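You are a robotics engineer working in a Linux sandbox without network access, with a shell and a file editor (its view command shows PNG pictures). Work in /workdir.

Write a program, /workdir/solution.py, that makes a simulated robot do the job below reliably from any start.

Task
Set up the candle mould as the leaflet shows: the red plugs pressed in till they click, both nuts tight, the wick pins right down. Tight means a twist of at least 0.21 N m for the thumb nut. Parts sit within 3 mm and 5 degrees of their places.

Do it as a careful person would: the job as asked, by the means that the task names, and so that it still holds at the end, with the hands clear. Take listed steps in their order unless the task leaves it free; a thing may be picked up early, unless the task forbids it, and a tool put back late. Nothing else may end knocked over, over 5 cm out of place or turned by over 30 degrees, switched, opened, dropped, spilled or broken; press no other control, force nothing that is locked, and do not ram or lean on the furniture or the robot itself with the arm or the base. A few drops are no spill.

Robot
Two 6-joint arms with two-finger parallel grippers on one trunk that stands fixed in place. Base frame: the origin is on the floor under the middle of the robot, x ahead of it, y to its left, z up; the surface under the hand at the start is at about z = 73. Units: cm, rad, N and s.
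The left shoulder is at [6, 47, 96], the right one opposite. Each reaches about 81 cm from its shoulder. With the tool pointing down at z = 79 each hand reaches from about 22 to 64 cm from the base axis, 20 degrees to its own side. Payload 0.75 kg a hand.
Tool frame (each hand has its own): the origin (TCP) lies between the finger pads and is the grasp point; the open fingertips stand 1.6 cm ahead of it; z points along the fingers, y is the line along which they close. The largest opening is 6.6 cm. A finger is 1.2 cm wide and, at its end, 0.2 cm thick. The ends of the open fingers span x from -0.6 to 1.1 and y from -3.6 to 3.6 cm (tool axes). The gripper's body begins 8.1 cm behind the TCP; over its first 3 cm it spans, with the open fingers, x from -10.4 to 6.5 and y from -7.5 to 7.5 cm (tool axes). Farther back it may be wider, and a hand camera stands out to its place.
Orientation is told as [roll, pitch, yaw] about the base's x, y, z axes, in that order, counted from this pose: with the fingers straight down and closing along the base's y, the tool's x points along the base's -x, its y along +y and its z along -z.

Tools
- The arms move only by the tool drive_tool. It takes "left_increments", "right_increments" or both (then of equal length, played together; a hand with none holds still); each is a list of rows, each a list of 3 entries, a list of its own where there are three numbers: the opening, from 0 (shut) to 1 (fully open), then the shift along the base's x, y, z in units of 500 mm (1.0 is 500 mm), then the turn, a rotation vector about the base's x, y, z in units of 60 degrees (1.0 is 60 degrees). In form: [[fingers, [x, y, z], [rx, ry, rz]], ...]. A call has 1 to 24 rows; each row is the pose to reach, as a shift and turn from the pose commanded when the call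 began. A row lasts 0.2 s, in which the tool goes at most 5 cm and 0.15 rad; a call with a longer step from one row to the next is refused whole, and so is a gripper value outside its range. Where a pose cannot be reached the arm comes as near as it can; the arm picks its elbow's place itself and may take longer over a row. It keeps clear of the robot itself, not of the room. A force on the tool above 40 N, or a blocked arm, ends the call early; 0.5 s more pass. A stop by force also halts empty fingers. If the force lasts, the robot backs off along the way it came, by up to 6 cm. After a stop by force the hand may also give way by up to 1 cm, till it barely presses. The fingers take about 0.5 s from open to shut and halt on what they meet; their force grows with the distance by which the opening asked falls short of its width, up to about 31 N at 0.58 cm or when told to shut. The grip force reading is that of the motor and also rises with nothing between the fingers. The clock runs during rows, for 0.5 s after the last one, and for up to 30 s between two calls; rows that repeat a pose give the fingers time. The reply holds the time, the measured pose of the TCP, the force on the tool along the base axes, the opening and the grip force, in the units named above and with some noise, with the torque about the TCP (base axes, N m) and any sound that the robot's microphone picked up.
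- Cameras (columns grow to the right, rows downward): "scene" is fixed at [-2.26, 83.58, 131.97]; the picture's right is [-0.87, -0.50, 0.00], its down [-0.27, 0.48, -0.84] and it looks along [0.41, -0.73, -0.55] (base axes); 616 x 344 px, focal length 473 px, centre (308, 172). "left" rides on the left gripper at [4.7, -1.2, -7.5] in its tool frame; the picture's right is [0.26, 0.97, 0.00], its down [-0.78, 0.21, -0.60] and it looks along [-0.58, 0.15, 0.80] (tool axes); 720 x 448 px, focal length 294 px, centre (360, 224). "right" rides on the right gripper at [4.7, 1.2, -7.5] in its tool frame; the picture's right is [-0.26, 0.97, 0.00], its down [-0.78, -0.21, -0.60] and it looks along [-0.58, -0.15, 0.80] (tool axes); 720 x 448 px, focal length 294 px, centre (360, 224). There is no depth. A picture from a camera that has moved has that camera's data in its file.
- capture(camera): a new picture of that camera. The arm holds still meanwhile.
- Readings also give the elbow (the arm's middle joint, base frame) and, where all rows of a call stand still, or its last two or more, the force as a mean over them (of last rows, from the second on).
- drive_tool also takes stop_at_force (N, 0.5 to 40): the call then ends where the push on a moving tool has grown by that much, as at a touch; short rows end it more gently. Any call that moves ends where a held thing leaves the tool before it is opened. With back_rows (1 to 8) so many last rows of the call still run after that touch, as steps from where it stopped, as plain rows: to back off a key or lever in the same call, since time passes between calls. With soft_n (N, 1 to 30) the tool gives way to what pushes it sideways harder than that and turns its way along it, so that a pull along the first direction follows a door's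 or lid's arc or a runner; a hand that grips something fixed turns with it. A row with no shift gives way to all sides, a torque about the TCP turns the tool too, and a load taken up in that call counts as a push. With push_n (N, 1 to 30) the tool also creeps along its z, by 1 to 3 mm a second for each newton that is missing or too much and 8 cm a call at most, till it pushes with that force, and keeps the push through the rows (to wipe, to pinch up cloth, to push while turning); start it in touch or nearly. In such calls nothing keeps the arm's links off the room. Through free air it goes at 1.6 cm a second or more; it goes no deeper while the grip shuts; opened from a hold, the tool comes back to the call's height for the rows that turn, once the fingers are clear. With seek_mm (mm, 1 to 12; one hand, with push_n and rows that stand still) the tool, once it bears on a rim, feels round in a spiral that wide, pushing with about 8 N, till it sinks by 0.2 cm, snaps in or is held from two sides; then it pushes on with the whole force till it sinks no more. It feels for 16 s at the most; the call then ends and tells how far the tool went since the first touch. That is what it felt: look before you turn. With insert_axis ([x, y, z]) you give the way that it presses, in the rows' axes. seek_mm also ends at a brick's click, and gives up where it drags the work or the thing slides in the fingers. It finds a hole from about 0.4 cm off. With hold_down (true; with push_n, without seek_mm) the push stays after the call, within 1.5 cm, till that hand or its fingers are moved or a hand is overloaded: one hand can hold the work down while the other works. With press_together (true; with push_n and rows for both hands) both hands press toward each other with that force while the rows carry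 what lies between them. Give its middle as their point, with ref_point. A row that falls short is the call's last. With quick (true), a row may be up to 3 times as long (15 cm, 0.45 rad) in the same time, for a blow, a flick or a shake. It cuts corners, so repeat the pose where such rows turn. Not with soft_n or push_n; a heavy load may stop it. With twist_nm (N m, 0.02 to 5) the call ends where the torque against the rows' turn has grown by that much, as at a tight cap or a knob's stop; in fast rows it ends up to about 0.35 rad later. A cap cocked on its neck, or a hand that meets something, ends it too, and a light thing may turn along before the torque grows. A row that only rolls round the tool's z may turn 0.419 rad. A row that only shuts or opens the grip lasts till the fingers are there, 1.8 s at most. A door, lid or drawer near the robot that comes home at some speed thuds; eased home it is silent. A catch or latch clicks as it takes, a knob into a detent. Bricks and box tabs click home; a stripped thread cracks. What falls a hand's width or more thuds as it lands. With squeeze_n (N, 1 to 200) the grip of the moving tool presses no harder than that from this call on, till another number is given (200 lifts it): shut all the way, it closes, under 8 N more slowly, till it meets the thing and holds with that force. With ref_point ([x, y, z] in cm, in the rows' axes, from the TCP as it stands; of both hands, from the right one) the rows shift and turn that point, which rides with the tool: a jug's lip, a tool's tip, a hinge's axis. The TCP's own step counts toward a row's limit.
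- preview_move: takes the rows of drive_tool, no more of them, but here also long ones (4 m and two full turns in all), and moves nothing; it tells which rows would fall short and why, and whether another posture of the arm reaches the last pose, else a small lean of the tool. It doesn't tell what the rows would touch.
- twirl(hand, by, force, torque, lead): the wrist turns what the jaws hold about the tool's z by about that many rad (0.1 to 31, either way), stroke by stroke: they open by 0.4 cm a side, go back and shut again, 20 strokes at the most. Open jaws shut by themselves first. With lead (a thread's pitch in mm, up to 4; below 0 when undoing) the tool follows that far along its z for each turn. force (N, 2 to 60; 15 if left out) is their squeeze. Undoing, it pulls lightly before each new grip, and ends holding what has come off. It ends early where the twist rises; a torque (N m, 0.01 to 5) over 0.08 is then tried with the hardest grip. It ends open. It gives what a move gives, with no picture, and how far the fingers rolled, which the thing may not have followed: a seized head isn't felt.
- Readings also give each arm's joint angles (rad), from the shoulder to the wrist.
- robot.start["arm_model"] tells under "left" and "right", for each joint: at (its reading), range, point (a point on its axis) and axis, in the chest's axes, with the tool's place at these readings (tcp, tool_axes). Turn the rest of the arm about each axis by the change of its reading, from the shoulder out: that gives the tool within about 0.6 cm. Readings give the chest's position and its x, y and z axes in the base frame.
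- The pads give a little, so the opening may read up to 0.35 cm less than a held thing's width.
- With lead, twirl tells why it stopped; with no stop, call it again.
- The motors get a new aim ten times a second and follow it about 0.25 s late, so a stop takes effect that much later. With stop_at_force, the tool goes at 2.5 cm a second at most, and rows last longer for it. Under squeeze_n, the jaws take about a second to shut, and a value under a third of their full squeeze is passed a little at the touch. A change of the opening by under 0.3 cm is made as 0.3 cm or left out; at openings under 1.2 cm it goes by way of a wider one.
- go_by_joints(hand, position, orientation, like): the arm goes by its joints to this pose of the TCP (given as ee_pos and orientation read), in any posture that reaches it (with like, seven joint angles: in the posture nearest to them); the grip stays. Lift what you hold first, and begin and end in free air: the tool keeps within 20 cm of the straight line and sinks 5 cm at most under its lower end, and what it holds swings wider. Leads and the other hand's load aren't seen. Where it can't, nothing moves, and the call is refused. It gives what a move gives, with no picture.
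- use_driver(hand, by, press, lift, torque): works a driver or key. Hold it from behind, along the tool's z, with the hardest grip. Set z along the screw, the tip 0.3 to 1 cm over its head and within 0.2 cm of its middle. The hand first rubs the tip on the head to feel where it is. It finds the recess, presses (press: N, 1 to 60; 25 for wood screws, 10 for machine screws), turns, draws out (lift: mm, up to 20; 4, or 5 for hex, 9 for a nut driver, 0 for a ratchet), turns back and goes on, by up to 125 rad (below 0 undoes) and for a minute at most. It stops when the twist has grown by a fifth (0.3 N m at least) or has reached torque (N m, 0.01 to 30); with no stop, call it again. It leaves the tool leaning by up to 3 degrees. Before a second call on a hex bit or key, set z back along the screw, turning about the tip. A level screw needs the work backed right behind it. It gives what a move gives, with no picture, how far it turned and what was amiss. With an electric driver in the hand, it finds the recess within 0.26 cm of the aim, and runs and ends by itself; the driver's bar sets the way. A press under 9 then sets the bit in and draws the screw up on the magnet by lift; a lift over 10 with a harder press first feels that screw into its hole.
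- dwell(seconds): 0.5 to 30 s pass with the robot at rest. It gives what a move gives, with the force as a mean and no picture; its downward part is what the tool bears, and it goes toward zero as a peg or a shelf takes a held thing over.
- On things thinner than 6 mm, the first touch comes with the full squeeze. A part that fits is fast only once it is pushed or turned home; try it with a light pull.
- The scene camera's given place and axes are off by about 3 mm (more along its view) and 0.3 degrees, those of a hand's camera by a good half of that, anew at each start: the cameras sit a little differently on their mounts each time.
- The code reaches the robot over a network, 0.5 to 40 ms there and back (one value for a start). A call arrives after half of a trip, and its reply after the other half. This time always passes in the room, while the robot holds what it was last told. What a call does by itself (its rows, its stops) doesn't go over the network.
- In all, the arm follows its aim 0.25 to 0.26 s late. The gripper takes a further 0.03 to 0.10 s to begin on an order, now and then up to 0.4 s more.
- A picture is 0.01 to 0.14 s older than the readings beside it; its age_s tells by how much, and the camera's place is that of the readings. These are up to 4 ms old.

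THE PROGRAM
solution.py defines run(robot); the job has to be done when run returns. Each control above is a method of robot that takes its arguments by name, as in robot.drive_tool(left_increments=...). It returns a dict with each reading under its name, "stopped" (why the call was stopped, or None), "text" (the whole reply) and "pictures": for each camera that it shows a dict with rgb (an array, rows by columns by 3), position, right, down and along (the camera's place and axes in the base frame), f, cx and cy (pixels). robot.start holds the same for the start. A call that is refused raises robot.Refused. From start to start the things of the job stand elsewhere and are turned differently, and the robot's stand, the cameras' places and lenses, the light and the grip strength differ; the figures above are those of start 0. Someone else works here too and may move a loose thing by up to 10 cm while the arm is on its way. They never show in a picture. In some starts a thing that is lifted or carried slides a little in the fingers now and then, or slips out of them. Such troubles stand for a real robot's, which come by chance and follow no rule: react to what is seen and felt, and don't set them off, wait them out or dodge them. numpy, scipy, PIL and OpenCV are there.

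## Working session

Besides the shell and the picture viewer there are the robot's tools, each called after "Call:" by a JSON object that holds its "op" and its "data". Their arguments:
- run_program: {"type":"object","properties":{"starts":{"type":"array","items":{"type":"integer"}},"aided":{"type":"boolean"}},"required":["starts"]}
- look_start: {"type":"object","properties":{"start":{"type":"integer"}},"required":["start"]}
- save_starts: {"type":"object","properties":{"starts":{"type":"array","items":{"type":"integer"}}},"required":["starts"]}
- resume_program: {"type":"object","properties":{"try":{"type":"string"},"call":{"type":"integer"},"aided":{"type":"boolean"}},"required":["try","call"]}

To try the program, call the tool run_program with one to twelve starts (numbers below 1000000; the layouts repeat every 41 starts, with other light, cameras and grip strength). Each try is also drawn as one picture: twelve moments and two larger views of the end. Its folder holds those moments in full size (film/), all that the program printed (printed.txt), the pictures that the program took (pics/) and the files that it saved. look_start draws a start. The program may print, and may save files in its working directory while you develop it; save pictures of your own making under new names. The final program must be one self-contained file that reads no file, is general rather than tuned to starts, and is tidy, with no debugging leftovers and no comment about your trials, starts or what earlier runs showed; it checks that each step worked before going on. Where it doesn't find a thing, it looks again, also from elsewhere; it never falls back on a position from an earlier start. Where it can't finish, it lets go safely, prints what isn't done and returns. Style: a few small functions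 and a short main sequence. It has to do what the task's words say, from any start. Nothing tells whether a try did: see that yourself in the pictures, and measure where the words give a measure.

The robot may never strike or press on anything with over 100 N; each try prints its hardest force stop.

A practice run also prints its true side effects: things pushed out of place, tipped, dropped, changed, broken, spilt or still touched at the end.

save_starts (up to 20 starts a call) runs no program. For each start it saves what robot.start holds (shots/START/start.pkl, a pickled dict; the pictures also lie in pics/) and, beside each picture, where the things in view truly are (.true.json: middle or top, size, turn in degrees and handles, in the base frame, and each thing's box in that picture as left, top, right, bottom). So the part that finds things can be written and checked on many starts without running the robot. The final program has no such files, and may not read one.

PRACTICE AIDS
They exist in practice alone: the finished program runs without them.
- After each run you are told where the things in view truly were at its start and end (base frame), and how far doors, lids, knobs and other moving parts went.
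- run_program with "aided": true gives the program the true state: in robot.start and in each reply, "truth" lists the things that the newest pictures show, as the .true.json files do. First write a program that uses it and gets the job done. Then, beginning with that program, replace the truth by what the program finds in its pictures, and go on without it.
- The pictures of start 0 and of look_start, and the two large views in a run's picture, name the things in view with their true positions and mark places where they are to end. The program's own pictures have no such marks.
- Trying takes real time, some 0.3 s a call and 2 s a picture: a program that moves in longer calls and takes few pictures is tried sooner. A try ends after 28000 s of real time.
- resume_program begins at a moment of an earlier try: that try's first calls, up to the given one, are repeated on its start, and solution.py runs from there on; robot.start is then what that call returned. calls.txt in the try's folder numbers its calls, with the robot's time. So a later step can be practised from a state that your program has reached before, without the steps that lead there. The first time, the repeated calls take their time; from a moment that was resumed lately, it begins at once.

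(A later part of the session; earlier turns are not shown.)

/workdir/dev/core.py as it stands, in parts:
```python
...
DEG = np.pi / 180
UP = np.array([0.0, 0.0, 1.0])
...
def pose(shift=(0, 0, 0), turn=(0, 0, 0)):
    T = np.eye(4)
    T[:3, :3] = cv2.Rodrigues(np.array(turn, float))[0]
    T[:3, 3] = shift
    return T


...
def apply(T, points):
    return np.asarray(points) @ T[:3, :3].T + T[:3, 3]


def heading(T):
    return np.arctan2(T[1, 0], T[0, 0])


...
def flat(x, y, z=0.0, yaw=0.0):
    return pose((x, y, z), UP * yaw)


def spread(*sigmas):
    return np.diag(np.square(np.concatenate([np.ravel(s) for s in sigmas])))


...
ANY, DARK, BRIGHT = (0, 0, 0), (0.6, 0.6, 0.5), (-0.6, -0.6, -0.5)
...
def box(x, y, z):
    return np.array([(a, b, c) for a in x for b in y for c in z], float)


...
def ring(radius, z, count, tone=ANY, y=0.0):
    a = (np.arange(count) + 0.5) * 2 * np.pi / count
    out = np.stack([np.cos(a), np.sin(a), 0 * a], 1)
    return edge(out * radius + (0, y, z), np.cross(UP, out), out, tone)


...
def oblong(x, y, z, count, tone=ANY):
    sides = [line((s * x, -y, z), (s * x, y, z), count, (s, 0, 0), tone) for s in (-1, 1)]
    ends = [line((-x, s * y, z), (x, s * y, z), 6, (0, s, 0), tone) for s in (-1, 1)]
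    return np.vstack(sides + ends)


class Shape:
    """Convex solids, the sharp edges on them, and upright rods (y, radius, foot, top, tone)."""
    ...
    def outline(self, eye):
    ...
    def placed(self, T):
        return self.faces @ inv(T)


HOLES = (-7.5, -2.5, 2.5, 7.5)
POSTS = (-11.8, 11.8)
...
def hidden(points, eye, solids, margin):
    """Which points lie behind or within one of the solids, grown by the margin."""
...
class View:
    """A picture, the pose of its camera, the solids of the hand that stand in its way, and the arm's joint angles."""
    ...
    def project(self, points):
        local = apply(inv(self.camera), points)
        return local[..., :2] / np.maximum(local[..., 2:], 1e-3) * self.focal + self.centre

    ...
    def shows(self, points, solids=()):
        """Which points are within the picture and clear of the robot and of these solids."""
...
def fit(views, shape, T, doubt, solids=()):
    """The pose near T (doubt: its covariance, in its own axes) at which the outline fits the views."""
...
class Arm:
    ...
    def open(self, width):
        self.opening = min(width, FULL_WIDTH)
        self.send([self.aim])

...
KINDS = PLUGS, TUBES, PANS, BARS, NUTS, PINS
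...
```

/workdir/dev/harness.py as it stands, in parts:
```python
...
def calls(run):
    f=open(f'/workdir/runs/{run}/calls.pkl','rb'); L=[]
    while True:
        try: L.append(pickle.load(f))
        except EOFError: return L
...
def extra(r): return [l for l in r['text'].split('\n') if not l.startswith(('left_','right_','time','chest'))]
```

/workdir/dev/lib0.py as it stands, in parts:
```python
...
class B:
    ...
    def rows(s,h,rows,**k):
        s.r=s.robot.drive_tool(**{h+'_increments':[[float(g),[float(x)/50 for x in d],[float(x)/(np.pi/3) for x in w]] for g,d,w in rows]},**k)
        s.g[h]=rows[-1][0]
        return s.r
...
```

```bash
cd /workdir/dev; cat > vl.py <<'E'
import os
for v in ('OMP_NUM_THREADS','OPENBLAS_NUM_THREADS'): os.environ[v]='1'
from harness import *
from core import *
import glob
cv2.setNumThreads(1)
TN={'plug':('rubber plug',1.2),'tube':('mould tube',4.25),'pan':('pouring pan',.7),'bar':('wick bar',.6),'nut':('thumb nut',.75),'pin':('wick pin',6.5)}
KN={k.name:k for k in KINDS}
def load(run): return pickle.load(open(f'/workdir/dev/vs/{run}.pkl','rb'))
def runs(p='*'): return [os.path.basename(f)[:-4] for f in sorted(glob.glob(f'/workdir/dev/vs/{p}.pkl'))]
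def view(d): return View(dict(d['png'],rgb=cv2.imdecode(d['png']['rgb'],1)),d['camera'],d['screens'])
def solids(d,skip=None): return np.vstack([d['fixtures'],d['other']]+[KN[k].shape.placed(T) for k,T,h,held in d['parts'] if not held and k!=skip])
def true(d,kind): return [(np.array(t['centre'])-d['origin'],t['yaw'],t['tilt']) for t in d['truth'] if t['name']==TN[kind][0]]
def overlay(v,items,S=2,sol=()):
    im=cv2.resize(v.rgb,None,fx=S,fy=S,interpolation=cv2.INTER_CUBIC)
    for shape,T,c in items:
        eye=apply(inv(T),v.camera[:3,3]); rows=shape.outline(eye); rows=rows[~hidden(rows[:,:3],eye,shape.faces,-0.03)]
        P=apply(T,rows[:,:3]); P=P[v.shows(P,sol)]
        for p in v.project(P): cv2.circle(im,tuple(np.rint((p+.5)*S-.5).astype(int).tolist()),2,c,-1)
    return im
E
cat > t15.py <<'E'
from vl import *
def bar(top,bot,hole,sides=24):
    return Shape([box((-1, 1), (-13.5, 13.5), (0, 1.2))],[oblong(1, 13.5, 1.2, 24, top), oblong(1, 13.5, 0, 24, bot)] + [ring(0.27, 1.2, 6, hole, y) for y in HOLES]+ [ring(0.48, 1.2, 10, ANY, y) for y in POSTS])
V={'old':bar(DARK,DARK,ANY),'a':bar(ANY,DARK,DARK),'b':bar(ANY,ANY,DARK)}
for run in runs():
    for d in load(run):
        b=[p for p in d['parts'] if p[0]=='bar']
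        if not b or not any(w in d['why'] for w in ('check','inspect','locate','regard')): continue
        _,T,home,held=b[0]
        if held: T=d['camera']@inv(d['lens'])@d['grip']
        elif T[2,3]<1: 
            if 'locate' not in d['why']: continue
        elif 'check' not in d['why'] and 'inspect' not in d['why']: continue
        elif 'inspect' not in d['why'] and any(p[0]=='nut' and p[2] for p in d['parts']): continue
        t=true(d,'bar')
        if not t: continue
        c,yaw,tilt=t[0]
        if tilt>2: continue
        if not held: T=flat(*(c-UP*.6),heading(T)) if T[2,3]<1 else flat(0,0,c[2]-.57,0)
        v=view(d); s=[solids(d,'bar')]
        F={k:fit([v],sh,T,spread([.1,.1,.1],[.3*DEG]*3),s) for k,sh in V.items()}
        if F['a'].count<45: continue
        W={k:max(fit([v],sh,T@pose((0,0,z)),spread([.06,.06,.1],[.3*DEG]*3),s).match for z in (-1.2,-.77,.77,1.2)) for k,sh in V.items()}
        print(run[4:],d['n'],d['why'][0],'held' if held else round(T[2,3],1),F['a'].count,' '.join('%s %.2f/%.2f'%(k,F[k].match,W[k]) for k in V))
E
python3 t15.py
```

```text
start0 56 locate -0.0 82 old 0.85/0.43 a 0.93/0.50 b 0.94/0.53
start0 64 regard held 54 old 0.92/0.87 a 0.92/0.34 b 0.92/0.34
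start0 297 locate -0.0 82 old 1.00/0.57 a 1.00/0.53 b 1.00/0.52
start0 305 regard held 54 old 0.89/0.36 a 0.89/0.43 b 0.93/0.38
start0 317 check 12.5 74 old 0.69/0.43 a 0.83/0.44 b 0.91/0.60
start12 234 locate -0.0 74 old 0.69/0.49 a 0.80/0.46 b 0.96/0.50
start12 241 regard held 47 old 0.89/0.46 a 0.89/0.44 b 0.89/0.75
start12 349 locate -0.0 81 old 0.67/0.53 a 0.85/0.35 b 0.97/0.52
start12 356 regard held 51 old 0.60/0.33 a 0.90/0.38 b 0.96/0.36
start12 369 check 12.5 74 old 0.50/0.28 a 0.86/0.48 b 0.96/0.60
start12 371 view_of 12.5 107 old 0.41/0.40 a 0.83/0.46 b 0.95/0.46
start12 390 check 12.5 47 old 0.36/0.39 a 0.68/0.54 b 0.92/0.60
start12 947 view_of 12.5 45 old 0.42/0.36 a 0.71/0.72 b 0.93/0.72
start18 89 locate -0.0 84 old 0.74/0.42 a 0.99/0.41 b 0.99/0.43
start18 148 locate -0.0 116 old 0.73/0.42 a 0.96/0.51 b 0.96/0.53
start18 187 locate -0.0 61 old 0.79/0.35 a 0.93/0.36 b 0.93/0.41
start18 269 locate -0.0 97 old 0.79/0.43 a 0.88/0.46 b 0.97/0.52
start18 277 regard held 65 old 0.69/0.55 a 0.89/0.51 b 0.90/0.54
start28 94 locate -0.0 85 old 0.74/0.44 a 0.96/0.48 b 0.96/0.56
start28 156 locate -0.0 97 old 0.77/0.42 a 0.96/0.41 b 0.96/0.54
start28 251 locate -0.0 66 old 0.86/0.67 a 0.91/0.70 b 0.92/0.71
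start28 264 locate -0.0 87 old 0.93/0.91 a 0.95/0.53 b 0.98/0.96
start28 271 regard held 59 old 0.80/0.46 a 0.96/0.51 b 0.96/0.51
start28 281 check 13.3 83 old 0.66/0.43 a 0.87/0.52 b 0.95/0.62
start28 283 view_of 13.3 112 old 0.64/0.59 a 0.89/0.44 b 0.95/0.49
start28 291 check 12.5 57 old 0.43/0.30 a 0.77/0.41 b 0.96/0.55
start28 293 view_of 12.5 107 old 0.64/0.35 a 0.84/0.50 b 0.90/0.51
start3 77 locate -0.0 68 old 0.59/0.46 a 0.99/0.48 b 0.99/0.55
start34 76 locate -0.0 60 old 0.41/0.32 a 0.83/0.32 b 0.89/0.33
start34 265 locate -0.0 131 old 0.63/0.44 a 0.83/0.77 b 0.78/0.45
start34 273 regard held 63 old 0.62/0.45 a 0.87/0.25 b 0.88/0.29
start34 281 locate -0.0 88 old 0.62/0.44 a 0.82/0.45 b 0.81/0.49
start34 289 regard held 50 old 0.46/0.21 a 0.88/0.23 b 0.94/0.24
start34 302 check 13.3 84 old 0.38/0.28 a 0.81/0.80 b 0.84/0.46
start34 304 view_of 13.3 107 old 0.39/0.24 a 0.82/0.73 b 0.88/0.42
start39 257 locate -0.0 114 old 0.99/0.96 a 0.99/0.59 b 0.99/0.60
start39 263 regard held 66 old 1.00/0.95 a 1.00/0.46 b 1.00/0.50
start39 274 locate -0.0 83 old 0.97/0.54 a 0.99/0.53 b 0.99/0.53
start39 282 regard held 69 old 0.54/0.39 a 0.84/0.38 b 0.93/0.81
start39 291 check 12.5 73 old 0.61/0.37 a 0.84/0.43 b 0.97/0.53
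start5 109 locate -0.0 82 old 0.82/0.43 a 1.00/0.54 b 1.00/0.55
start5 208 locate -0.0 113 old 0.65/0.47 a 0.89/0.49 b 0.89/0.61
start5 343 locate -0.0 86 old 0.79/0.42 a 0.99/0.36 b 0.99/0.93
start5 367 locate -0.0 134 old 0.75/0.59 a 0.88/0.88 b 0.95/0.92
start5 373 regard held 83 old 0.76/0.30 a 0.96/0.30 b 0.96/0.31
start5 383 locate -0.0 84 old 0.85/0.44 a 0.91/0.53 b 0.94/0.56
start5 389 regard held 57 old 0.86/0.37 a 0.94/0.82 b 0.94/0.91
start5 399 check 12.5 74 old 0.59/0.32 a 0.80/0.40 b 1.00/0.58
start5 401 view_of 12.5 109 old 0.65/0.33 a 0.88/0.46 b 0.95/0.47
```

```bash
cd /workdir/runs; for s in 39 28 12; do echo "=== $s"; sed -n '/checkpoint nut/,/checkpoint tight\|checkpoint trouble/p' 025_start$s/log.txt | grep -v "^  found\|rivals\|located\|settle" | cut -c1-175 | awk 'NR<4 || /turned [5-9]|TIGHT|corners|==/' | head -36; done; tail -30 025_start39/printed.txt | cut -c1-600
```

```text
=== 39
== checkpoint nut call 345 t 691.7 {'cpu': (0, 132), 'go_by_joints': (2, 3), 'drive_tool': (274, 1033), 'capture': (69, 80)}
  screw right 10 285.0 {('r', 10): 285.0, ('r', 20): 285.0, ('r', 28): 285.0, ('r', 35): 270.0}
  screw left 10 262.5 {('l', 10): 262.5, ('l', 20): 210.0, ('l', 28): 195.0, ('l', 35): 195.0, ('r', 28): 60.0, ('r', 35): 90.0, ('r', 42): 105.0}
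      corners 2.9
      turned 5.00 3-33 864.7 [ 0.02 -0.01 -0.08] -71 F [-2.6, -1.7, 0.2] T [-0.01, -0.13, 0.06] 2.73 13.2 clicks 4 0 
      turned 5.50 3-27 882.7 [-0.02  0.01 -0.05] -26 F [-1.5, -1.7, 0.3] T [-0.07, 0.08, 0.06] 2.73 12.7 clicks 4 0 [(88.2, -79.0), (87.5, 42.0)]
      turned 5.00 0-30 1045.7 [-0.1  -0.12 -0.11] -139 F [-4.5, 3.1, 0.5] T [-0.09, 0.04, 0.05] 2.73 12.7 clicks 4 0 
      turned 5.50 0-24 1062.9 [-0.   -0.16 -0.24] -95 F [-0.7, 0.3, 0.3] T [-0.05, -0.11, 0.05] 2.73 12.2 clicks 4 0 [(87.5, 108.0), (87.5, 42.0)]
== checkpoint down call 470 t 1067.7 {'cpu': (0, 136), 'go_by_joints': (2, 3), 'drive_tool': (397, 1653), 'capture': (71, 83)}
      turned 5.62 12-18 1084.0 [-0.04 -0.01 -0.07] -50 F [-1.7, -0.2, 0.3] T [0.19, -0.17, 0.02] 2.7 33.2 clicks 4 0 [(87.5, 63.0), (87.5, 42.0)]
      turned 5.62 15-21 1110.1 [0.13 0.06 0.01] 19 F [1.5, -0.4, 0.3] T [-0.16, -0.03, 0.05] 2.67 32.9 clicks 4 0 [(87.5, 63.0), (87.5, -3.0)]
      turned 5.75 15-21 1130.8 [-0.04 -0.03 -0.01] 19 F [-2.6, -2.8, 0.3] T [-0.06, 0.15, 0.03] 2.7 33.0 clicks 4 0 [(87.5, 63.0), (87.5, -49.0)]
      turned 5.75 12-18 1159.6 [-0.06  0.01 -0.07] -49 F [1.4, -1.4, -1.1] T [0.16, 0.13, 0.07] 2.7 33.5 clicks 4 0 [(87.5, 18.0), (87.5, -49.0)]
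      turned 5.88 12-18 1181.2 [-0.07 -0.   -0.04] -50 F [2.0, -2.0, 2.6] T [0.13, 0.19, 0.05] 2.7 32.9 clicks 4 0 [(87.5, -27.0), (87.5, -49.0)]
      turned 5.88 15-21 1207.5 [ 0.03 -0.01 -0.02] 19 F [-1.3, 0.1, 0.7] T [-0.12, 0.21, 0.09] 2.7 33.1 clicks 4 0 [(87.5, -27.0), (87.5, -94.0)]
      turned 6.00 15-21 1228.3 [-0.01 -0.    0.03] 19 F [-3.0, -1.7, 0.3] T [-0.1, 0.16, -0.01] 2.7 32.9 clicks 4 0 [(87.5, -27.0), (87.5, -139.0)]
      turned 6.00 12-18 1257.1 [-0.04 -0.   -0.05] -50 F [1.8, -2.5, -1.2] T [0.22, -0.24, 0.08] 2.7 33.0 clicks 4 0 [(87.5, -73.0), (87.5, -139.0)]
      turned 6.12 12-18 1277.7 [-0.01 -0.03 -0.05] -50 F [1.1, -2.9, 2.0] T [0.19, 0.12, 0.12] 2.7 32.7 clicks 4 0 [(87.4, -117.0), (87.5, -139.0)]
      turned 6.12 15-21 1306.6 [ 0.02  0.02 -0.  ] 19 F [-2.5, -1.1, 0.5] T [0.06, 0.15, 0.24] 2.7 33.1 clicks 4 0 [(87.4, -117.0), (87.4, 177.0)]
      TIGHT 6.15 15-16 1322.4 [-0.02 -0.    0.05] 55 F [-0.1, 0.5, -0.8] T [0.04, 0.05, 0.0] 2.7 32.9 clicks 4 0 [(87.4, -117.0), (87.4, 168.0)]
      TIGHT 6.12 12-12 1344.0 [-0.01 -0.06 -0.17] -7 F [1.2, -1.0, -1.9] T [-0.01, 0.08, 0.02] 2.7 33.0 clicks 4 0 [(87.4, -120.0), (87.4, 168.0)]
== checkpoint tight call 609 t 1348.8 {'cpu': (0, 138), 'go_by_joints': (4, 6), 'drive_tool': (522, 2125), 'capture': (83, 95)}
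=== 28
== checkpoint nut call 361 t 715.3 {'cpu': (0, 128), 'go_by_joints': (3, 4), 'drive_tool': (281, 1070), 'capture': (77, 92)}
  screw left 10 225.0 {('l', 10): 225.0, ('l', 20): 195.0, ('l', 28): 195.0, ('l', 35): 187.5, ('l', 42): 180.0}
  screw right 10 262.5 {('r', 10): 262.5, ('r', 20): 210.0, ('r', 28): 202.5, ('r', 35): 195.0}
      turned 5.00 0-24 883.5 [-0.18 -0.42 -0.3 ] -110 F [-2.2, -0.7, -0.2] T [0.11, 0.09, 0.05] 2.74 12.8 clicks 4 0 
      turned 5.50 0-24 900.1 [ 0.02  0.07 -0.13] -109 F [-5.6, 4.2, -0.8] T [0.12, 0.05, 0.06] 2.74 13.0 clicks 4 0 [(87.5, 139.0), (88.2, -5.0)]
      turned 5.00 0-30 1065.9 [ 0.08 -0.1  -0.16] -63 F [-3.2, -3.7, 1.0] T [-0.06, 0.06, 0.07] 2.74 13.0 clicks 4 0 
      turned 5.50 0-24 1083.2 [ 0.06 -0.04 -0.15] -18 F [0.3, -0.1, -0.1] T [0.0, 0.11, 0.06] 2.74 13.0 clicks 4 0 [(87.5, 138.0), (87.5, -174.0)]
== checkpoint down call 493 t 1088.7 {'cpu': (0, 131), 'go_by_joints': (3, 4), 'drive_tool': (411, 1707), 'capture': (79, 94)}
      turned 5.62 12-18 1105.4 [-0.14 -0.04 -0.12] 28 F [-5.8, -4.3, -0.2] T [0.19, -0.07, 0.07] 2.69 33.0 clicks 4 0 [(87.5, 138.0), (87.5, 141.0)]
      turned 5.62 6-12 1137.2 [ 0.09 -0.07  0.05] -20 F [3.9, -4.0, -2.3] T [0.09, -0.18, 0.06] 2.68 32.5 clicks 4 0 [(87.5, 93.0), (87.5, 141.0)]
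      turned 5.75 6-12 1160.1 [ 0.12 -0.1  -0.02] -19 F [1.9, -2.6, -5.8] T [0.07, -0.23, 0.07] 2.68 32.8 clicks 4 0 [(87.5, 48.0), (87.5, 141.0)]
      turned 5.75 12-18 1189.4 [-0.03  0.01 -0.08] 28 F [-1.4, -1.4, 0.0] T [0.08, 0.12, 0.06] 2.69 33.0 clicks 4 0 [(87.5, 48.0), (87.5, 96.0)]
      turned 5.88 12-18 1209.2 [-0.05 -0.   -0.06] 27 F [-1.4, -1.3, 1.1] T [-0.01, 0.13, 0.07] 2.69 32.8 clicks 4 0 [(87.5, 48.0), (87.5, 50.0)]
      turned 5.88 6-12 1240.4 [ 0.18 -0.1  -0.06] -20 F [6.2, -5.7, -1.8] T [0.28, -0.04, 0.06] 2.68 33.1 clicks 4 0 [(87.5, 2.0), (87.5, 50.0)]
      turned 6.00 6-12 1265.2 [ 0.2  -0.09 -0.07] -20 F [7.1, -5.7, 0.6] T [0.26, 0.01, 0.08] 2.68 32.7 clicks 4 0 [(87.4, -42.0), (87.5, 50.0)]
      turned 6.00 12-18 1294.5 [ 0.03  0.05 -0.08] 27 F [-0.8, 0.0, 0.3] T [-0.07, 0.23, 0.07] 2.68 32.8 clicks 4 0 [(87.4, -42.0), (87.5, 5.0)]
      turned 6.12 12-18 1316.3 [ 0.01  0.03 -0.11] 28 F [-1.4, -1.9, 0.9] T [0.1, 0.16, 0.18] 2.69 33.1 clicks 4 0 [(87.4, -42.0), (87.4, -39.0)]
      TIGHT 6.02 6-7 1345.8 [ 0.01 -0.07  0.07] 15 F [-0.1, 0.3, -0.7] T [0.17, -0.11, -0.03] 2.69 33.2 clicks 4 0 [(87.4, -52.0), (87.4, -39.0)]
      TIGHT 6.04 7-8 1362.8 [ 0.12 -0.05  0.04] 11 F [0.0, -1.1, -0.7] T [0.12, -0.04, -0.01] 2.69 32.3 clicks 4 0 [(87.4, -57.0), (87.4, -39.0)]
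      TIGHT 6.17 12-14 1392.2 [-0.03  0.01 -0.24] 59 F [0.9, 0.9, 1.9] T [0.09, 0.26, 0.09] 2.7 33.2 clicks 4 0 [(87.4, -57.0), (87.4, -52.0)]
== checkpoint tight call 643 t 1396.2 {'cpu': (0, 134), 'go_by_joints': (6, 10), 'drive_tool': (546, 2199), 'capture': (91, 106)}
=== 12
== checkpoint nut call 408 t 801.0 {'cpu': (0, 138), 'go_by_joints': (2, 1), 'drive_tool': (326, 1136), 'capture': (80, 90)}
  screw right 10 195.0 {('r', 10): 195.0, ('r', 20): 180.0, ('r', 28): 180.0, ('r', 35): 180.0, ('r', 42): 180.0}
  screw left 35 120.0 {('l', 20): 60.0, ('l', 28): 105.0, ('l', 35): 120.0, ('l', 42): 120.0}
      turned 5.00 0-24 972.0 [ 0.04 -0.05 -0.17] -54 F [-2.4, -2.0, 0.4] T [0.04, 0.04, 0.03] 2.74 12.5 clicks 4 0 
      turned 5.50 0-24 988.1 [ 0.02  0.01 -0.21] -54 F [-4.1, -2.9, 0.8] T [0.12, -0.09, 0.07] 2.74 12.7 clicks 4 0 [(88.2, 23.0), (87.5, -76.0)]
      corners 2.94
      turned 5.00 3-15 1307.5 [-0.01 -0.14 -0.01] -95 F [-5.1, 4.3, 0.7] T [0.0, -0.2, 0.05] 2.74 13.5 clicks 4 0 
      turned 5.25 3-15 1322.4 [-0.05 -0.19  0.01] -95 F [-3.1, 1.5, 0.5] T [0.01, 0.06, 0.07] 2.74 12.8 clicks 4 0 [(87.5, -73.0), (87.5, -76.0)]
      turned 5.50 3-15 1337.1 [-0.03 -0.36  0.12] -95 F [-4.6, 0.7, 0.4] T [0.06, 0.04, 0.09] 2.74 12.2 clicks 4 0 [(87.5, -163.0), (87.5, -76.0)]
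== checkpoint down call 624 t 1343.8 {'cpu': (0, 142), 'go_by_joints': (2, 1), 'drive_tool': (539, 1976), 'capture': (83, 93)}
      turned 5.62 3-9 1369.0 [ 0.04 -0.12 -0.02] -50 F [-1.6, 2.1, -0.2] T [0.11, 0.09, 0.07] 2.69 33.2 clicks 4 0 [(87.5, 152.0), (87.5, -76.0)]
      turned 5.62 6-12 1402.2 [0.06 0.1  0.04] 35 F [4.0, 2.9, -0.7] T [-0.04, 0.03, 0.05] 2.69 33.6 clicks 4 0 [(87.5, 152.0), (87.5, -122.0)]
      turned 5.75 6-12 1422.7 [ 0.07  0.1  -0.2 ] 35 F [3.6, 3.1, -5.4] T [0.06, -0.19, 0.04] 2.69 33.0 clicks 4 0 [(87.5, 152.0), (87.5, -167.0)]
      turned 5.75 3-9 1461.2 [-0.02 -0.05 -0.1 ] -50 F [-4.8, 2.4, 0.8] T [-0.1, -0.21, -0.01] 2.69 33.3 clicks 4 0 [(87.5, 108.0), (87.5, -167.0)]
      turned 5.88 3-9 1490.9 [-0.03 -0.07 -0.06] -50 F [-1.5, 1.8, 0.0] T [0.07, 0.0, 0.06] 2.69 32.7 clicks 4 0 [(87.5, 63.0), (87.5, -167.0)]
      turned 5.88 6-12 1522.3 [ 0.03  0.07 -0.21] 36 F [6.7, 4.1, -0.9] T [-0.06, 0.14, 0.08] 2.69 32.4 clicks 4 0 [(87.5, 63.0), (87.5, 148.0)]
      turned 6.00 6-12 1546.0 [0.1  0.12 0.18] 36 F [4.1, 3.0, 0.9] T [-0.01, 0.1, 0.07] 2.69 33.6 clicks 4 0 [(87.5, 63.0), (87.5, 103.0)]
      turned 6.00 3-9 1582.6 [-0.02 -0.05 -0.11] -50 F [-1.6, 1.1, 1.5] T [0.11, 0.07, 0.05] 2.69 32.4 clicks 4 0 [(87.4, 18.0), (87.5, 103.0)]
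      turned 6.12 3-9 1613.0 [-0.05 -0.01 -0.04] -50 F [-2.5, 2.4, 0.1] T [0.12, 0.02, 0.12] 2.69 33.0 clicks 4 0 [(87.4, -27.0), (87.5, 103.0)]
      turned 6.12 6-12 1643.0 [ 0.08  0.12 -0.11] 36 F [5.5, 2.7, -3.5] T [0.22, -0.09, 0.21] 2.69 32.8 clicks 4 0 [(87.4, -27.0), (87.4, 59.0)]
      turned 6.25 6-12 1663.8 [ 0.08  0.06 -0.17] 36 F [5.0, 3.2, 0.1] T [0.14, 0.15, 0.46] 2.69 32.5 clicks 4 0 [(87.4, -27.0), (87.4, 16.0)]
      TIGHT 6.12 3-3 1688.5 [-0.01 -0.02  0.09] -7 F [1.2, -1.0, -5.4] T [0.04, -0.2, 0.02] 2.69 32.2 clicks 4 0 [(87.4, -29.0), (87.4, 16.0)]
      turned 6.38 3-15 1726.6 [-0.02 -0.03 -0.02] -95 F [-4.2, 2.3, -0.1] T [0.0, -0.09, 0.22] 2.88 33.0 clicks 4 0 [(87.4, -89.0), (87.4, 16.0)]
      TIGHT 6.25 6-6 1754.8 [-0.01  0.19  0.12] 79 F [3.1, 1.3, 0.7] T [0.03, 0.27, 0.13] 2.74 33.1 clicks 4 0 [(87.4, -89.0), (87.4, 15.0)]
      turned 6.50 6-18 1782.8 [ 1.87 -0.66  0.68] -11 F [-1.1, -0.8, -0.1] T [0.01, -0.01, -0.03] 0.0 25.8 clicks 4 0 [(87.4, -89.0), (87.4, 13.0)]
      corners 2.86
      TIGHT 6.38 0-0 1815.2 [ 0.   -0.02 -0.07] 17 F [3.1, -2.5, 0.6] T [0.29, 0.05, 0.19] 2.77 33.2 clicks 4 0 [(87.4, -89.0), (87.4, 13.0)]
      TIGHT 6.50 0-6 1846.4 [-0.02 -0.03 -0.04] -26 F [3.0, -2.9, -2.3] T [0.23, -0.01, 0.06] 2.69 30.2 clicks 4 0 [(87.4, -91.0), (87.4, 13.0)]
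      TIGHT 6.50 6-6 1874.0 [ 0.01  0.2  -0.07] 79 F [3.4, 0.8, 0.5] T [0.02, 0.22, 0.08] 2.69 33.2 clicks 4 0 [(87.4, -91.0), (87.4, 13.0)]
== checkpoint tight call 862 t 1879.2 {'cpu': (0, 147), 'go_by_joints': (8, 21), 'drive_tool': (753, 3058), 'capture': (101, 115)}
The candle mould is set up.
```

```bash
cd /workdir/dev; cat > sl.py <<'E'
from harness import *
import glob,os,sys
for d in sorted(glob.glob('../runs/'+(sys.argv[1] if len(sys.argv)>1 else '*'))):
    run=os.path.basename(d)
    if not os.path.exists(d+'/calls.pkl'): continue
    try: L=calls(run)
    except Exception as e: print(run,e); continue
    grab=None; ng=0
    for n,(name,k,r) in enumerate(L):
        if name!='drive_tool': continue
        s='left' if 'left_increments' in k else 'right'
        if 'squeeze_n' in k: grab=(n,r['time_s'],r[s+'_ee_pos'],r[s+'_grip_width']); ng+=1
        t=r.get('text','')
        if 'left the tool' in t or 'thud' in t: print(run,n,'grab#',ng,grab,'now',r['time_s'],r[s+'_ee_pos'],r[s+'_grip_width'],[e[:110] for e in extra(r) if 'joints allow' not in e])
    print(run,'grabs',ng)
E
python3 sl.py | cut -c1-330; grep -h SLID ../runs/02*/log.txt | cut -c1-120
```

```text
009_start12 grabs 0
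009_start18 grabs 0
009_start37 grabs 0
009_start5 grabs 0
010_start5 grabs 0
011_start8 grabs 0
012_start8 grabs 0
014_start8 grabs 0
015_start0 grabs 0
015_start12 grabs 0
015_start3 grabs 0
015_start8 grabs 0
016_start0 grabs 0
016_start1 grabs 0
016_start19 grabs 0
016_start2 grabs 0
016_start3 grabs 0
016_start8 grabs 0
016_start9 grabs 0
018_start0 115 grab# 3 (97, 192.5, [30.63, 30.7, 75.88], 2.72) now 221.3 [50.56, 11.78, 80.94] 3.55 ['stopped in row 3 (left hand): the held thing left the tool; the commanded pose is now the measured one']
018_start0 grabs 3
018_start1 grabs 12
018_start12 grabs 14
018_start19 grabs 7
018_start2 grabs 9
018_start3 grabs 9
021_start12 grabs 1
022_start12 grabs 15
023_start12 257 grab# 32 (252, 1254.3, [55.03, -16.47, 88.77], 2.86) now 1280.7 [56.66, -18.7, 89.11] 0.0 ['stopped in row 6 (right hand): the held thing left the tool; the commanded pose is now the measured one']
023_start12 grabs 44
024_start34 grabs 0
024_start39 grabs 0
024_start6 grabs 1
025_start0 184 grab# 6 (182, 362.6, [56.84, 12.38, 80.73], 3.31) now 365.8 [56.71, 12.63, 92.24] 0.0 ['stopped in row 5 (left hand): the held thing left the tool; the commanded pose is now the measured one']
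025_start0 grabs 63
025_start12 814 grab# 66 (811, 1768.4, [55.29, -16.57, 88.68], 2.72) now 1782.2 [57.22, -17.57, 89.43] 0.0 ['stopped in row 7 (right hand): the held thing left the tool; the commanded pose is now the measured one']
025_start12 grabs 74
025_start18 grabs 12
025_start28 316 grab# 13 (314, 640.8, [34.82, -0.64, 74.91], 2.9) now 645.0 [45.06, -7.12, 90.7] 0.0 ['heard: thud', 'stopped in row 8 (right hand): the held thing left the tool; the commanded pose is now the measured one']
025_start28 grabs 51
025_start3 grabs 3
025_start33 126 grab# 3 (98, 207.1, [49.86, 21.17, 76.35], 2.84) now 255.5 [49.66, -5.74, 78.01] 3.58 ['stopped in row 4 (left hand): the held thing left the tool; the commanded pose is now the measured one']
025_start33 grabs 3
025_start34 98 grab# 3 (97, 197.9, [32.57, 32.27, 76.0], 3.37) now 200.4 [32.31, 32.37, 77.83] 0.0 ['stopped in row 4 (left hand): the held thing left the tool; the commanded pose is now the measured one']
025_start34 grabs 12
025_start39 grabs 49
025_start5 grabs 55
025_start6 grabs 3
    in hand [10.8  0.2 -0.9] [-0.3 -0.4 -0.1] [0.29, 0.78] 39 base [(0.77, 37)] [0.1 0.1 0.1] SLID
    in hand [ 2.6  0.7 -3.7] [-0.6 -3.  -0.3] [0.42, 0.53] 49 base [(0.98, 29)] [ 0.1 -0.   0.1] SLID
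    in hand [ 6.1  0.1 -4.8] [ -0.2 -12.4   0. ] [0.42, 0.53] 52 base [(0.73, 38)] [-0.   0.  -0.1] SLID
```

```bash
cd /workdir/runs; for s in 0 3 5 6 12 18 28 33 34 39; do echo "$s: $(awk '/checkpoint explored/{printf "|| "} /  found/{printf "%s %s/%s ", $2, $(NF-1), $NF}' 025_start$s/log.txt)"; done; grep -h "located" 025_*/log.txt | awk '{for(i=1;i<=NF;i++) if($i=="others") print $(i-2), $(i-1)}' | sort -n | head -12 | tr '\n' ';'; echo; grep -h "check " 025_*/log.txt | sed 's/\[[^]]*\]//g' | awk '{print $2,$3,$4,$5,$7}' | sort -k1,1 -k2,2n | awk '{c[$1]++; if(c[$1]<8) printf "%s; ", $0}'; echo; grep -h "others \[(" 025_*/log.txt | sed 's/.*others//' | head -30
```

```text
0: plug 0.93/640 plug 0.86/749 plug 0.87/412 plug 0.88/372 tube 0.84/879 tube 0.79/1525 tube 0.81/490 tube 0.79/883 pan 0.94/842 bar 0.67/2020 nut 0.83/776 nut 0.82/788 pin 0.84/346 pin 0.83/308 pin 0.8/291 pin 0.79/261 || tube 0.87/291 
3: plug 0.88/641 plug 0.85/750 plug 0.85/384 plug 0.85/283 tube 0.84/1284 tube 0.82/908 tube 0.8/843 tube 0.8/682 pan 0.9/1056 bar 0.66/1817 nut 0.87/733 nut 0.82/762 pin 0.93/277 pin 0.91/303 pin 0.88/289 pin 0.87/305 || plug 0.57/60 
5: plug 0.92/766 plug 0.91/412 plug 0.89/834 plug 0.89/412 tube 0.89/1499 tube 0.83/1436 tube 0.8/1022 tube 0.77/780 pan 0.9/988 bar 0.79/1720 nut 0.85/1080 nut 0.85/673 pin 0.86/252 pin 0.83/321 pin 0.8/276 pin 0.76/271 || plug 0.86/218 
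6: plug 0.87/718 plug 0.78/490 plug 0.77/370 plug 0.75/424 tube 0.84/1556 tube 0.83/731 tube 0.8/879 tube 0.67/1043 pan 0.83/771 bar 0.72/1075 nut 0.83/763 nut 0.76/729 pin 0.82/318 pin 0.82/284 pin 0.79/275 pin 0.77/297 || 
12: plug 0.9/713 plug 0.88/754 plug 0.88/521 plug 0.88/344 tube 0.94/213 tube 0.83/872 tube 0.82/1245 tube 0.8/422 pan 0.9/899 bar 0.77/1861 nut 0.82/599 nut 0.78/798 pin 0.85/289 pin 0.85/261 pin 0.82/292 pin 0.81/264 || 
18: plug 0.91/718 plug 0.88/927 plug 0.9/449 plug 0.88/553 tube 0.86/1246 tube 0.86/1230 tube 0.79/841 tube 0.69/622 pan 0.9/874 bar 0.77/1759 nut 0.78/839 nut 0.76/669 pin 0.86/322 pin 0.86/258 pin 0.84/260 pin 0.83/308 || bar 0.96/15 
28: plug 0.9/753 plug 0.91/428 plug 0.91/376 plug 0.88/686 tube 0.83/1515 tube 0.81/985 tube 0.77/622 tube 0.75/805 pan 0.88/929 bar 0.78/1928 nut 0.81/673 nut 0.78/783 pin 0.9/280 pin 0.9/279 pin 0.87/306 pin 0.88/269 || bar 0.79/310 nut 0.87/173 
33: plug 0.94/639 plug 0.91/742 plug 0.89/457 plug 0.88/423 tube 0.88/422 tube 0.82/1110 tube 0.79/839 tube 0.76/1490 pan 0.92/913 bar 0.69/1992 nut 0.82/699 nut 0.81/724 pin 0.83/255 pin 0.82/267 pin 0.79/273 pin 0.79/269 || plug 0.69/60 
34: plug 0.88/625 plug 0.86/651 plug 0.86/474 plug 0.85/415 tube 0.8/933 tube 0.75/857 tube 0.71/449 tube 0.64/932 pan 0.87/992 bar 0.6/1746 nut 0.79/859 nut 0.73/556 pin 0.79/286 pin 0.76/312 pin 0.73/287 pin 0.71/297 || plug 0.9/219 bar 0.7/348 bar 0.72/35 
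39: plug 0.9/682 plug 0.88/483 plug 0.87/752 plug 0.86/358 tube 0.82/975 tube 0.78/877 tube 0.78/967 tube 0.75/449 pan 0.91/967 bar 0.64/1913 nut 0.82/609 nut 0.78/787 pin 0.82/272 pin 0.79/309 pin 0.76/290 pin 0.76/284 || bar 0.77/267 
0.17 111;0.53 87;0.54 29;0.63 133;0.63 27;0.66 27;0.68 29;0.69 77;0.7 74;0.72 27;0.72 29;0.72 45;
bar 0.13 0.24 72 1.12; bar 0.18 0.39 102 2.81; bar 0.19 0.27 117 1.45; bar 0.29 0.66 195 0.89; bar 0.31 0.29 200 0.33; bar 0.31 0.36 58 0.04; bar 0.46 0.47 181 0.02; nut 0.66 0.7 64 0.07; nut 0.68 0.68 64 0.06; nut 0.69 0.66 129 0.06; nut 0.69 0.69 64 0.1; nut 0.72 0.81 65 0.12; nut 0.75 0.74 64 0.08; nut 0.75 0.81 64 0.1; pan 0.81 0.83 100 0.03; pan 0.84 0.76 109 0.12; pan 0.86 0.84 112 0.08; pan 0.86 0.86 80 0.04; pan 0.87 0.81 89 0.09; pan 0.9 0.9 102 0.04; pan 0.96 0.96 96 0.13; pin 0.0 0.0 0 0.0; pin 0.38 0.5 8 0.02; pin 0.5 0.5 8 0.0; pin 0.5 0.62 8 0.01; pin 0.73 0.75 8 0.0; pin 0.75 0.97 8 0.03; pin 0.83 0.62 8 0.0; plug 0.52 0.55 23 0.1; plug 0.6 0.55 20 0.03; plug 0.6 0.6 26 0.03; plug 0.6 0.7 44 0.14; plug 0.61 0.5 26 0.06; plug 0.65 0.61 51 0.12; plug 0.71 0.62 14 0.1; tube 0.58 0.8 20 0.06; tube 0.72 0.72 81 0.07; tube 0.78 0.78 81 0.12; tube 0.87 0.85 84 0.04; tube 0.87 0.87 92 0.02; tube 0.88 0.94 16 0.01; tube 0.89 0.89 18 0.0; 
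 [('nut', 18, 0.5, 17)]
 [('tube', 38, 0.48, 75)]
 [('pin', 37, 0.51, 33), ('pin', 41, 0.53, 17)]
 [('nut', 26, 0.29, 24)]
 [('nut', 15, 0.48, 21)]
 [('tube', 41, 0.55, 83), ('pin', 48, 0.5, 28)]
 [('bar', 26, 0.41, 57)]
 [('tube', 23, 0.51, 69), ('bar', 24, 0.48, 21)]
 [('nut', 45, 0.44, 61)]
 [('bar', 11, 0.48, 23)]
 [('bar', 6, 0.55, 44)]
 [('nut', 25, 0.5, 25)]
```

```bash
cd /workdir/runs; for k in nut tube pin; do echo $k; for f in 02[2-5]_*/log.txt; do awk -v k=$k '/  pick /{c=($2==k); t=$0; sub(/.*tilt /,"",t); split(t,a," ")} c&&/width/{printf "%s(t%s) ", $2, a[1]}' $f; done; echo; done; sed -n '/checkpoint bar/,/checkpoint nut/p' 025_start28/log.txt | cut -c1-150; grep -h -A3 "pick nut" 025_*/log.txt | grep -v "^--" | grep -c . ; grep -h -B6 -A8 "10.8  0.2" 02*/log.txt | cut -c1-150
```

```text
nut
2.72(t20) 2.72(t20) 2.72(t42) 2.72(t28) 2.91(t0) 2.72(t20) 2.83(t42) 2.72(t20) 2.9(t10) 2.92(t20) 2.92(t10) 2.72(t0) 2.73(t20) 2.93(t20) 2.87(t10) 2.72(t40) 2.93(t10) 2.72(t10) 2.89(t10) 
tube
3.31(t10) 3.36(t20) 3.29(t50) 3.29(t50) 3.34(t42) 3.33(t66) 3.33(t42) 3.36(t28) 3.3(t20) 3.36(t20) 3.36(t10) 3.31(t20) 3.28(t50) 3.28(t50) 3.28(t28) 3.36(t28) 3.29(t10) 3.29(t10) 3.34(t28) 3.29(t20) 3.3(t10) 3.36(t35) 3.37(t35) 3.28(t28) 3.3(t10) 3.32(t0) 3.31(t20) 3.36(t10) 3.36(t10) 3.36(t0) 3.27(t66) 3.36(t10) 3.29(t42) 3.29(t28) 3.36(t20) 3.29(t10) 
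pin
1.26(t50) 1.23(t42) 1.26(t35) 1.23(t28) 1.26(t50) 1.23(t42) 1.26(t35) 1.23(t28) 1.25(t42) 1.24(t35) 1.24(t28) 1.24(t20) 1.25(t35) 1.25(t28) 1.25(t20) 1.25(t10) 1.22(t50) 1.25(t35) 1.25(t35) 1.25(t28) 
== checkpoint bar call 293 t 601.9 {'cpu': (0, 123), 'go_by_joints': (2, 2), 'drive_tool': (227, 883), 'capture': (64, 77)}
  pick nut [ 1.7 21.1  0. ] left tilt 20 0 hd -41 to [-15.7  -0.8   0. ] hd -59 cost 0.4 t 601.9 call 293
    located [ 0.08  0.01 -0.05] 0.8 65 others []
       settle [0.5]
    width 2.72 20.0 off [0.07 0.01 0.16]
    in hand [0.1 0.2 0.3] [-0.4  0.5 -0. ] [0.64, 0.55] 43 base [(0.94, 18)] [0. 0. 0.] 
         true-est [-0.5  1.   0.5] 7.0 1
       settle [1.2]
    check nut [ 0.9  0.2 -1.3] [-0.1  0.1  0. ] 0.8 0.78 65 error 0.14         true-est [-0.   0.7 -0.5] 8.0 0
  pick nut [-15.7  -0.8   0. ] right tilt 10 0 hd 59 to [  0.  -11.8  14.4] hd 39 cost 0.0 t 546.8 call 307
    located [ 0.07  0.03 -0.02] 0.88 64 others []
       settle [1.4]
    width 2.9 18.5 off [0.05 0.15 0.1 ]
    STOP ["right joints allow a turn about the tool's z of: [2.967, -2.967]", 'heard: thud', 'stopped in row 8 (right hand): the held thing left the t
Trying again, since stopped in row 8 (right hand): the held thing left the tool; the commanded pose is now the measured one.
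  found nut [-11.69  -3.27] 0.87 173
  pick nut [-11.7  -3.3  -0. ] right tilt 20 0 hd 30 to [  0.  -11.8  14.4] hd 39 cost 0.4 t 657.3 call 326
    located [ 0.05 -0.05 -0.03] 0.84 65 others []
       settle [1.3]
    width 2.92 18.3 off [0.07 0.03 0.11]
    in hand [ 0.7 -0.4 -0.1] [ 0.3 -0.2  0. ] [0.72, 0.75] 46 base [(0.88, 17)] [0. 0. 0.] 
         true-est [-1.  -0.7  0.8] -6.0 1
       settle [0.5]
      probe [ 0.05  0.04 14.42] [-0.1 -0.3  0.1] [1.4, 0.7, 2.0] 2.92 4
      down [ 0.01  0.02 14.44] [-0.1 -0.1  0.1] [0.4, 0.6, -1.0] 2.92 4
      4 [ 0.02  0.02 14.43] [-0.  -0.1  0. ] [0.8, 2.0, 0.3] 2.92 4
    check nut [ 0.5 -0.3 -0.5] [-0.1 -0.   0. ] 0.82 0.81 65 error 0.05         true-est [0.  0.  0.2] -5.0 0
  pick nut [ 4.  29.5  0. ] left tilt 10 0 hd -20 to [ 0.  11.8 14.4] hd -38 cost 0.1 t 629.9 call 342
    located [ 0.05 -0.02 -0.03] 0.77 64 others []
       settle [3.4, 1.3]
    width 2.92 18.5 off [0.15 0.08 0.01]
    in hand [0.2 0.1 0.5] [-0.4  0.7 -0. ] [0.56, 0.6] 49 base [(0.78, 23)] [-0.  0.  0.] 
         true-est [-0.2  0.7 -0. ] -41.0 1
       settle [2.2, 0.5]
      probe [-0.01 -0.03 14.47] [-0.1 -0.2  0.1] [0.2, 0.4, 4.4] 2.92 4
      down [-0.02 -0.03 14.47] [-0.  -0.2  0.1] [-2.0, 0.5, -2.3] 2.92 4
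      4 [-0.01 -0.03 14.47] [ 0.  -0.1  0.1] [0.2, -0.1, 4.0] 2.92 4
    check nut [ 0.9  0.3 -0.9] [ 0.1  0.2 -0. ] 0.69 0.69 64 error 0.1         true-est [0.  0.  0.2] -42.0 0
== checkpoint nut call 361 t 715.3 {'cpu': (0, 128), 'go_by_joints': (3, 4), 'drive_tool': (281, 1070), 'capture': (77, 92)}
64
      22 [-0.08 -0.22  1.25] [ 0.  -0.2 -0.4] [-1.6, 1.7, 24.3] 3.23 3
    check plug [-0.1 -0.4  0.5] [-0.   0.2  0. ] 0.93 0.95 52 error 0.05         true-est [0. 0. 0.] -94.0 0
  pick plug [-17.3  30.2   0. ] left tilt 28 0 hd 9 to [0.  7.5 1.2] hd 38 cost 1.5 t 287.3 call 150
    located [ 0.06 -0.01 -0.  ] 0.92 60 others []
       settle [2.1, 2.1, 1.3]
    width 2.49 12.6 off [0.27 0.07 0.12]
    in hand [10.8  0.2 -0.9] [-0.3 -0.4 -0.1] [0.29, 0.78] 39 base [(0.77, 37)] [0.1 0.1 0.1] SLID
         true-est [-1.   1.2  0.3] 15.0 2
       settle [3.0, 0.6]
      probe [0.   0.06 1.32] [ 0.4  0.1 -0.3] [-2.5, 1.8, 1.6] 2.75 3
      down [ 0.05 -0.04  1.32] [ 0.3  0.1 -0.3] [-1.6, 1.4, 1.7] 2.75 3
      22 [0.03 0.01 1.11] [0.1 0.3 0.5] [-3.5, 2.9, 23.5] 2.75 4
    check plug [-0.5 -0.3 -0. ] [-0.1  0.2 -0. ] 0.88 0.93 43 error 0.01         true-est [0. 0. 0.] 15.0 0
== checkpoint plug call 175 t 346.6 {'cpu': (0, 102), 'go_by_joints': (2, 2), 'drive_tool': (130, 529), 'capture': (43, 55)}
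  pick tube [6.6 3.  0. ] left tilt 10 0 hd -34 to [0.  7.5 2.6] hd -82 cost 0.6 t 346.6 call 175
```

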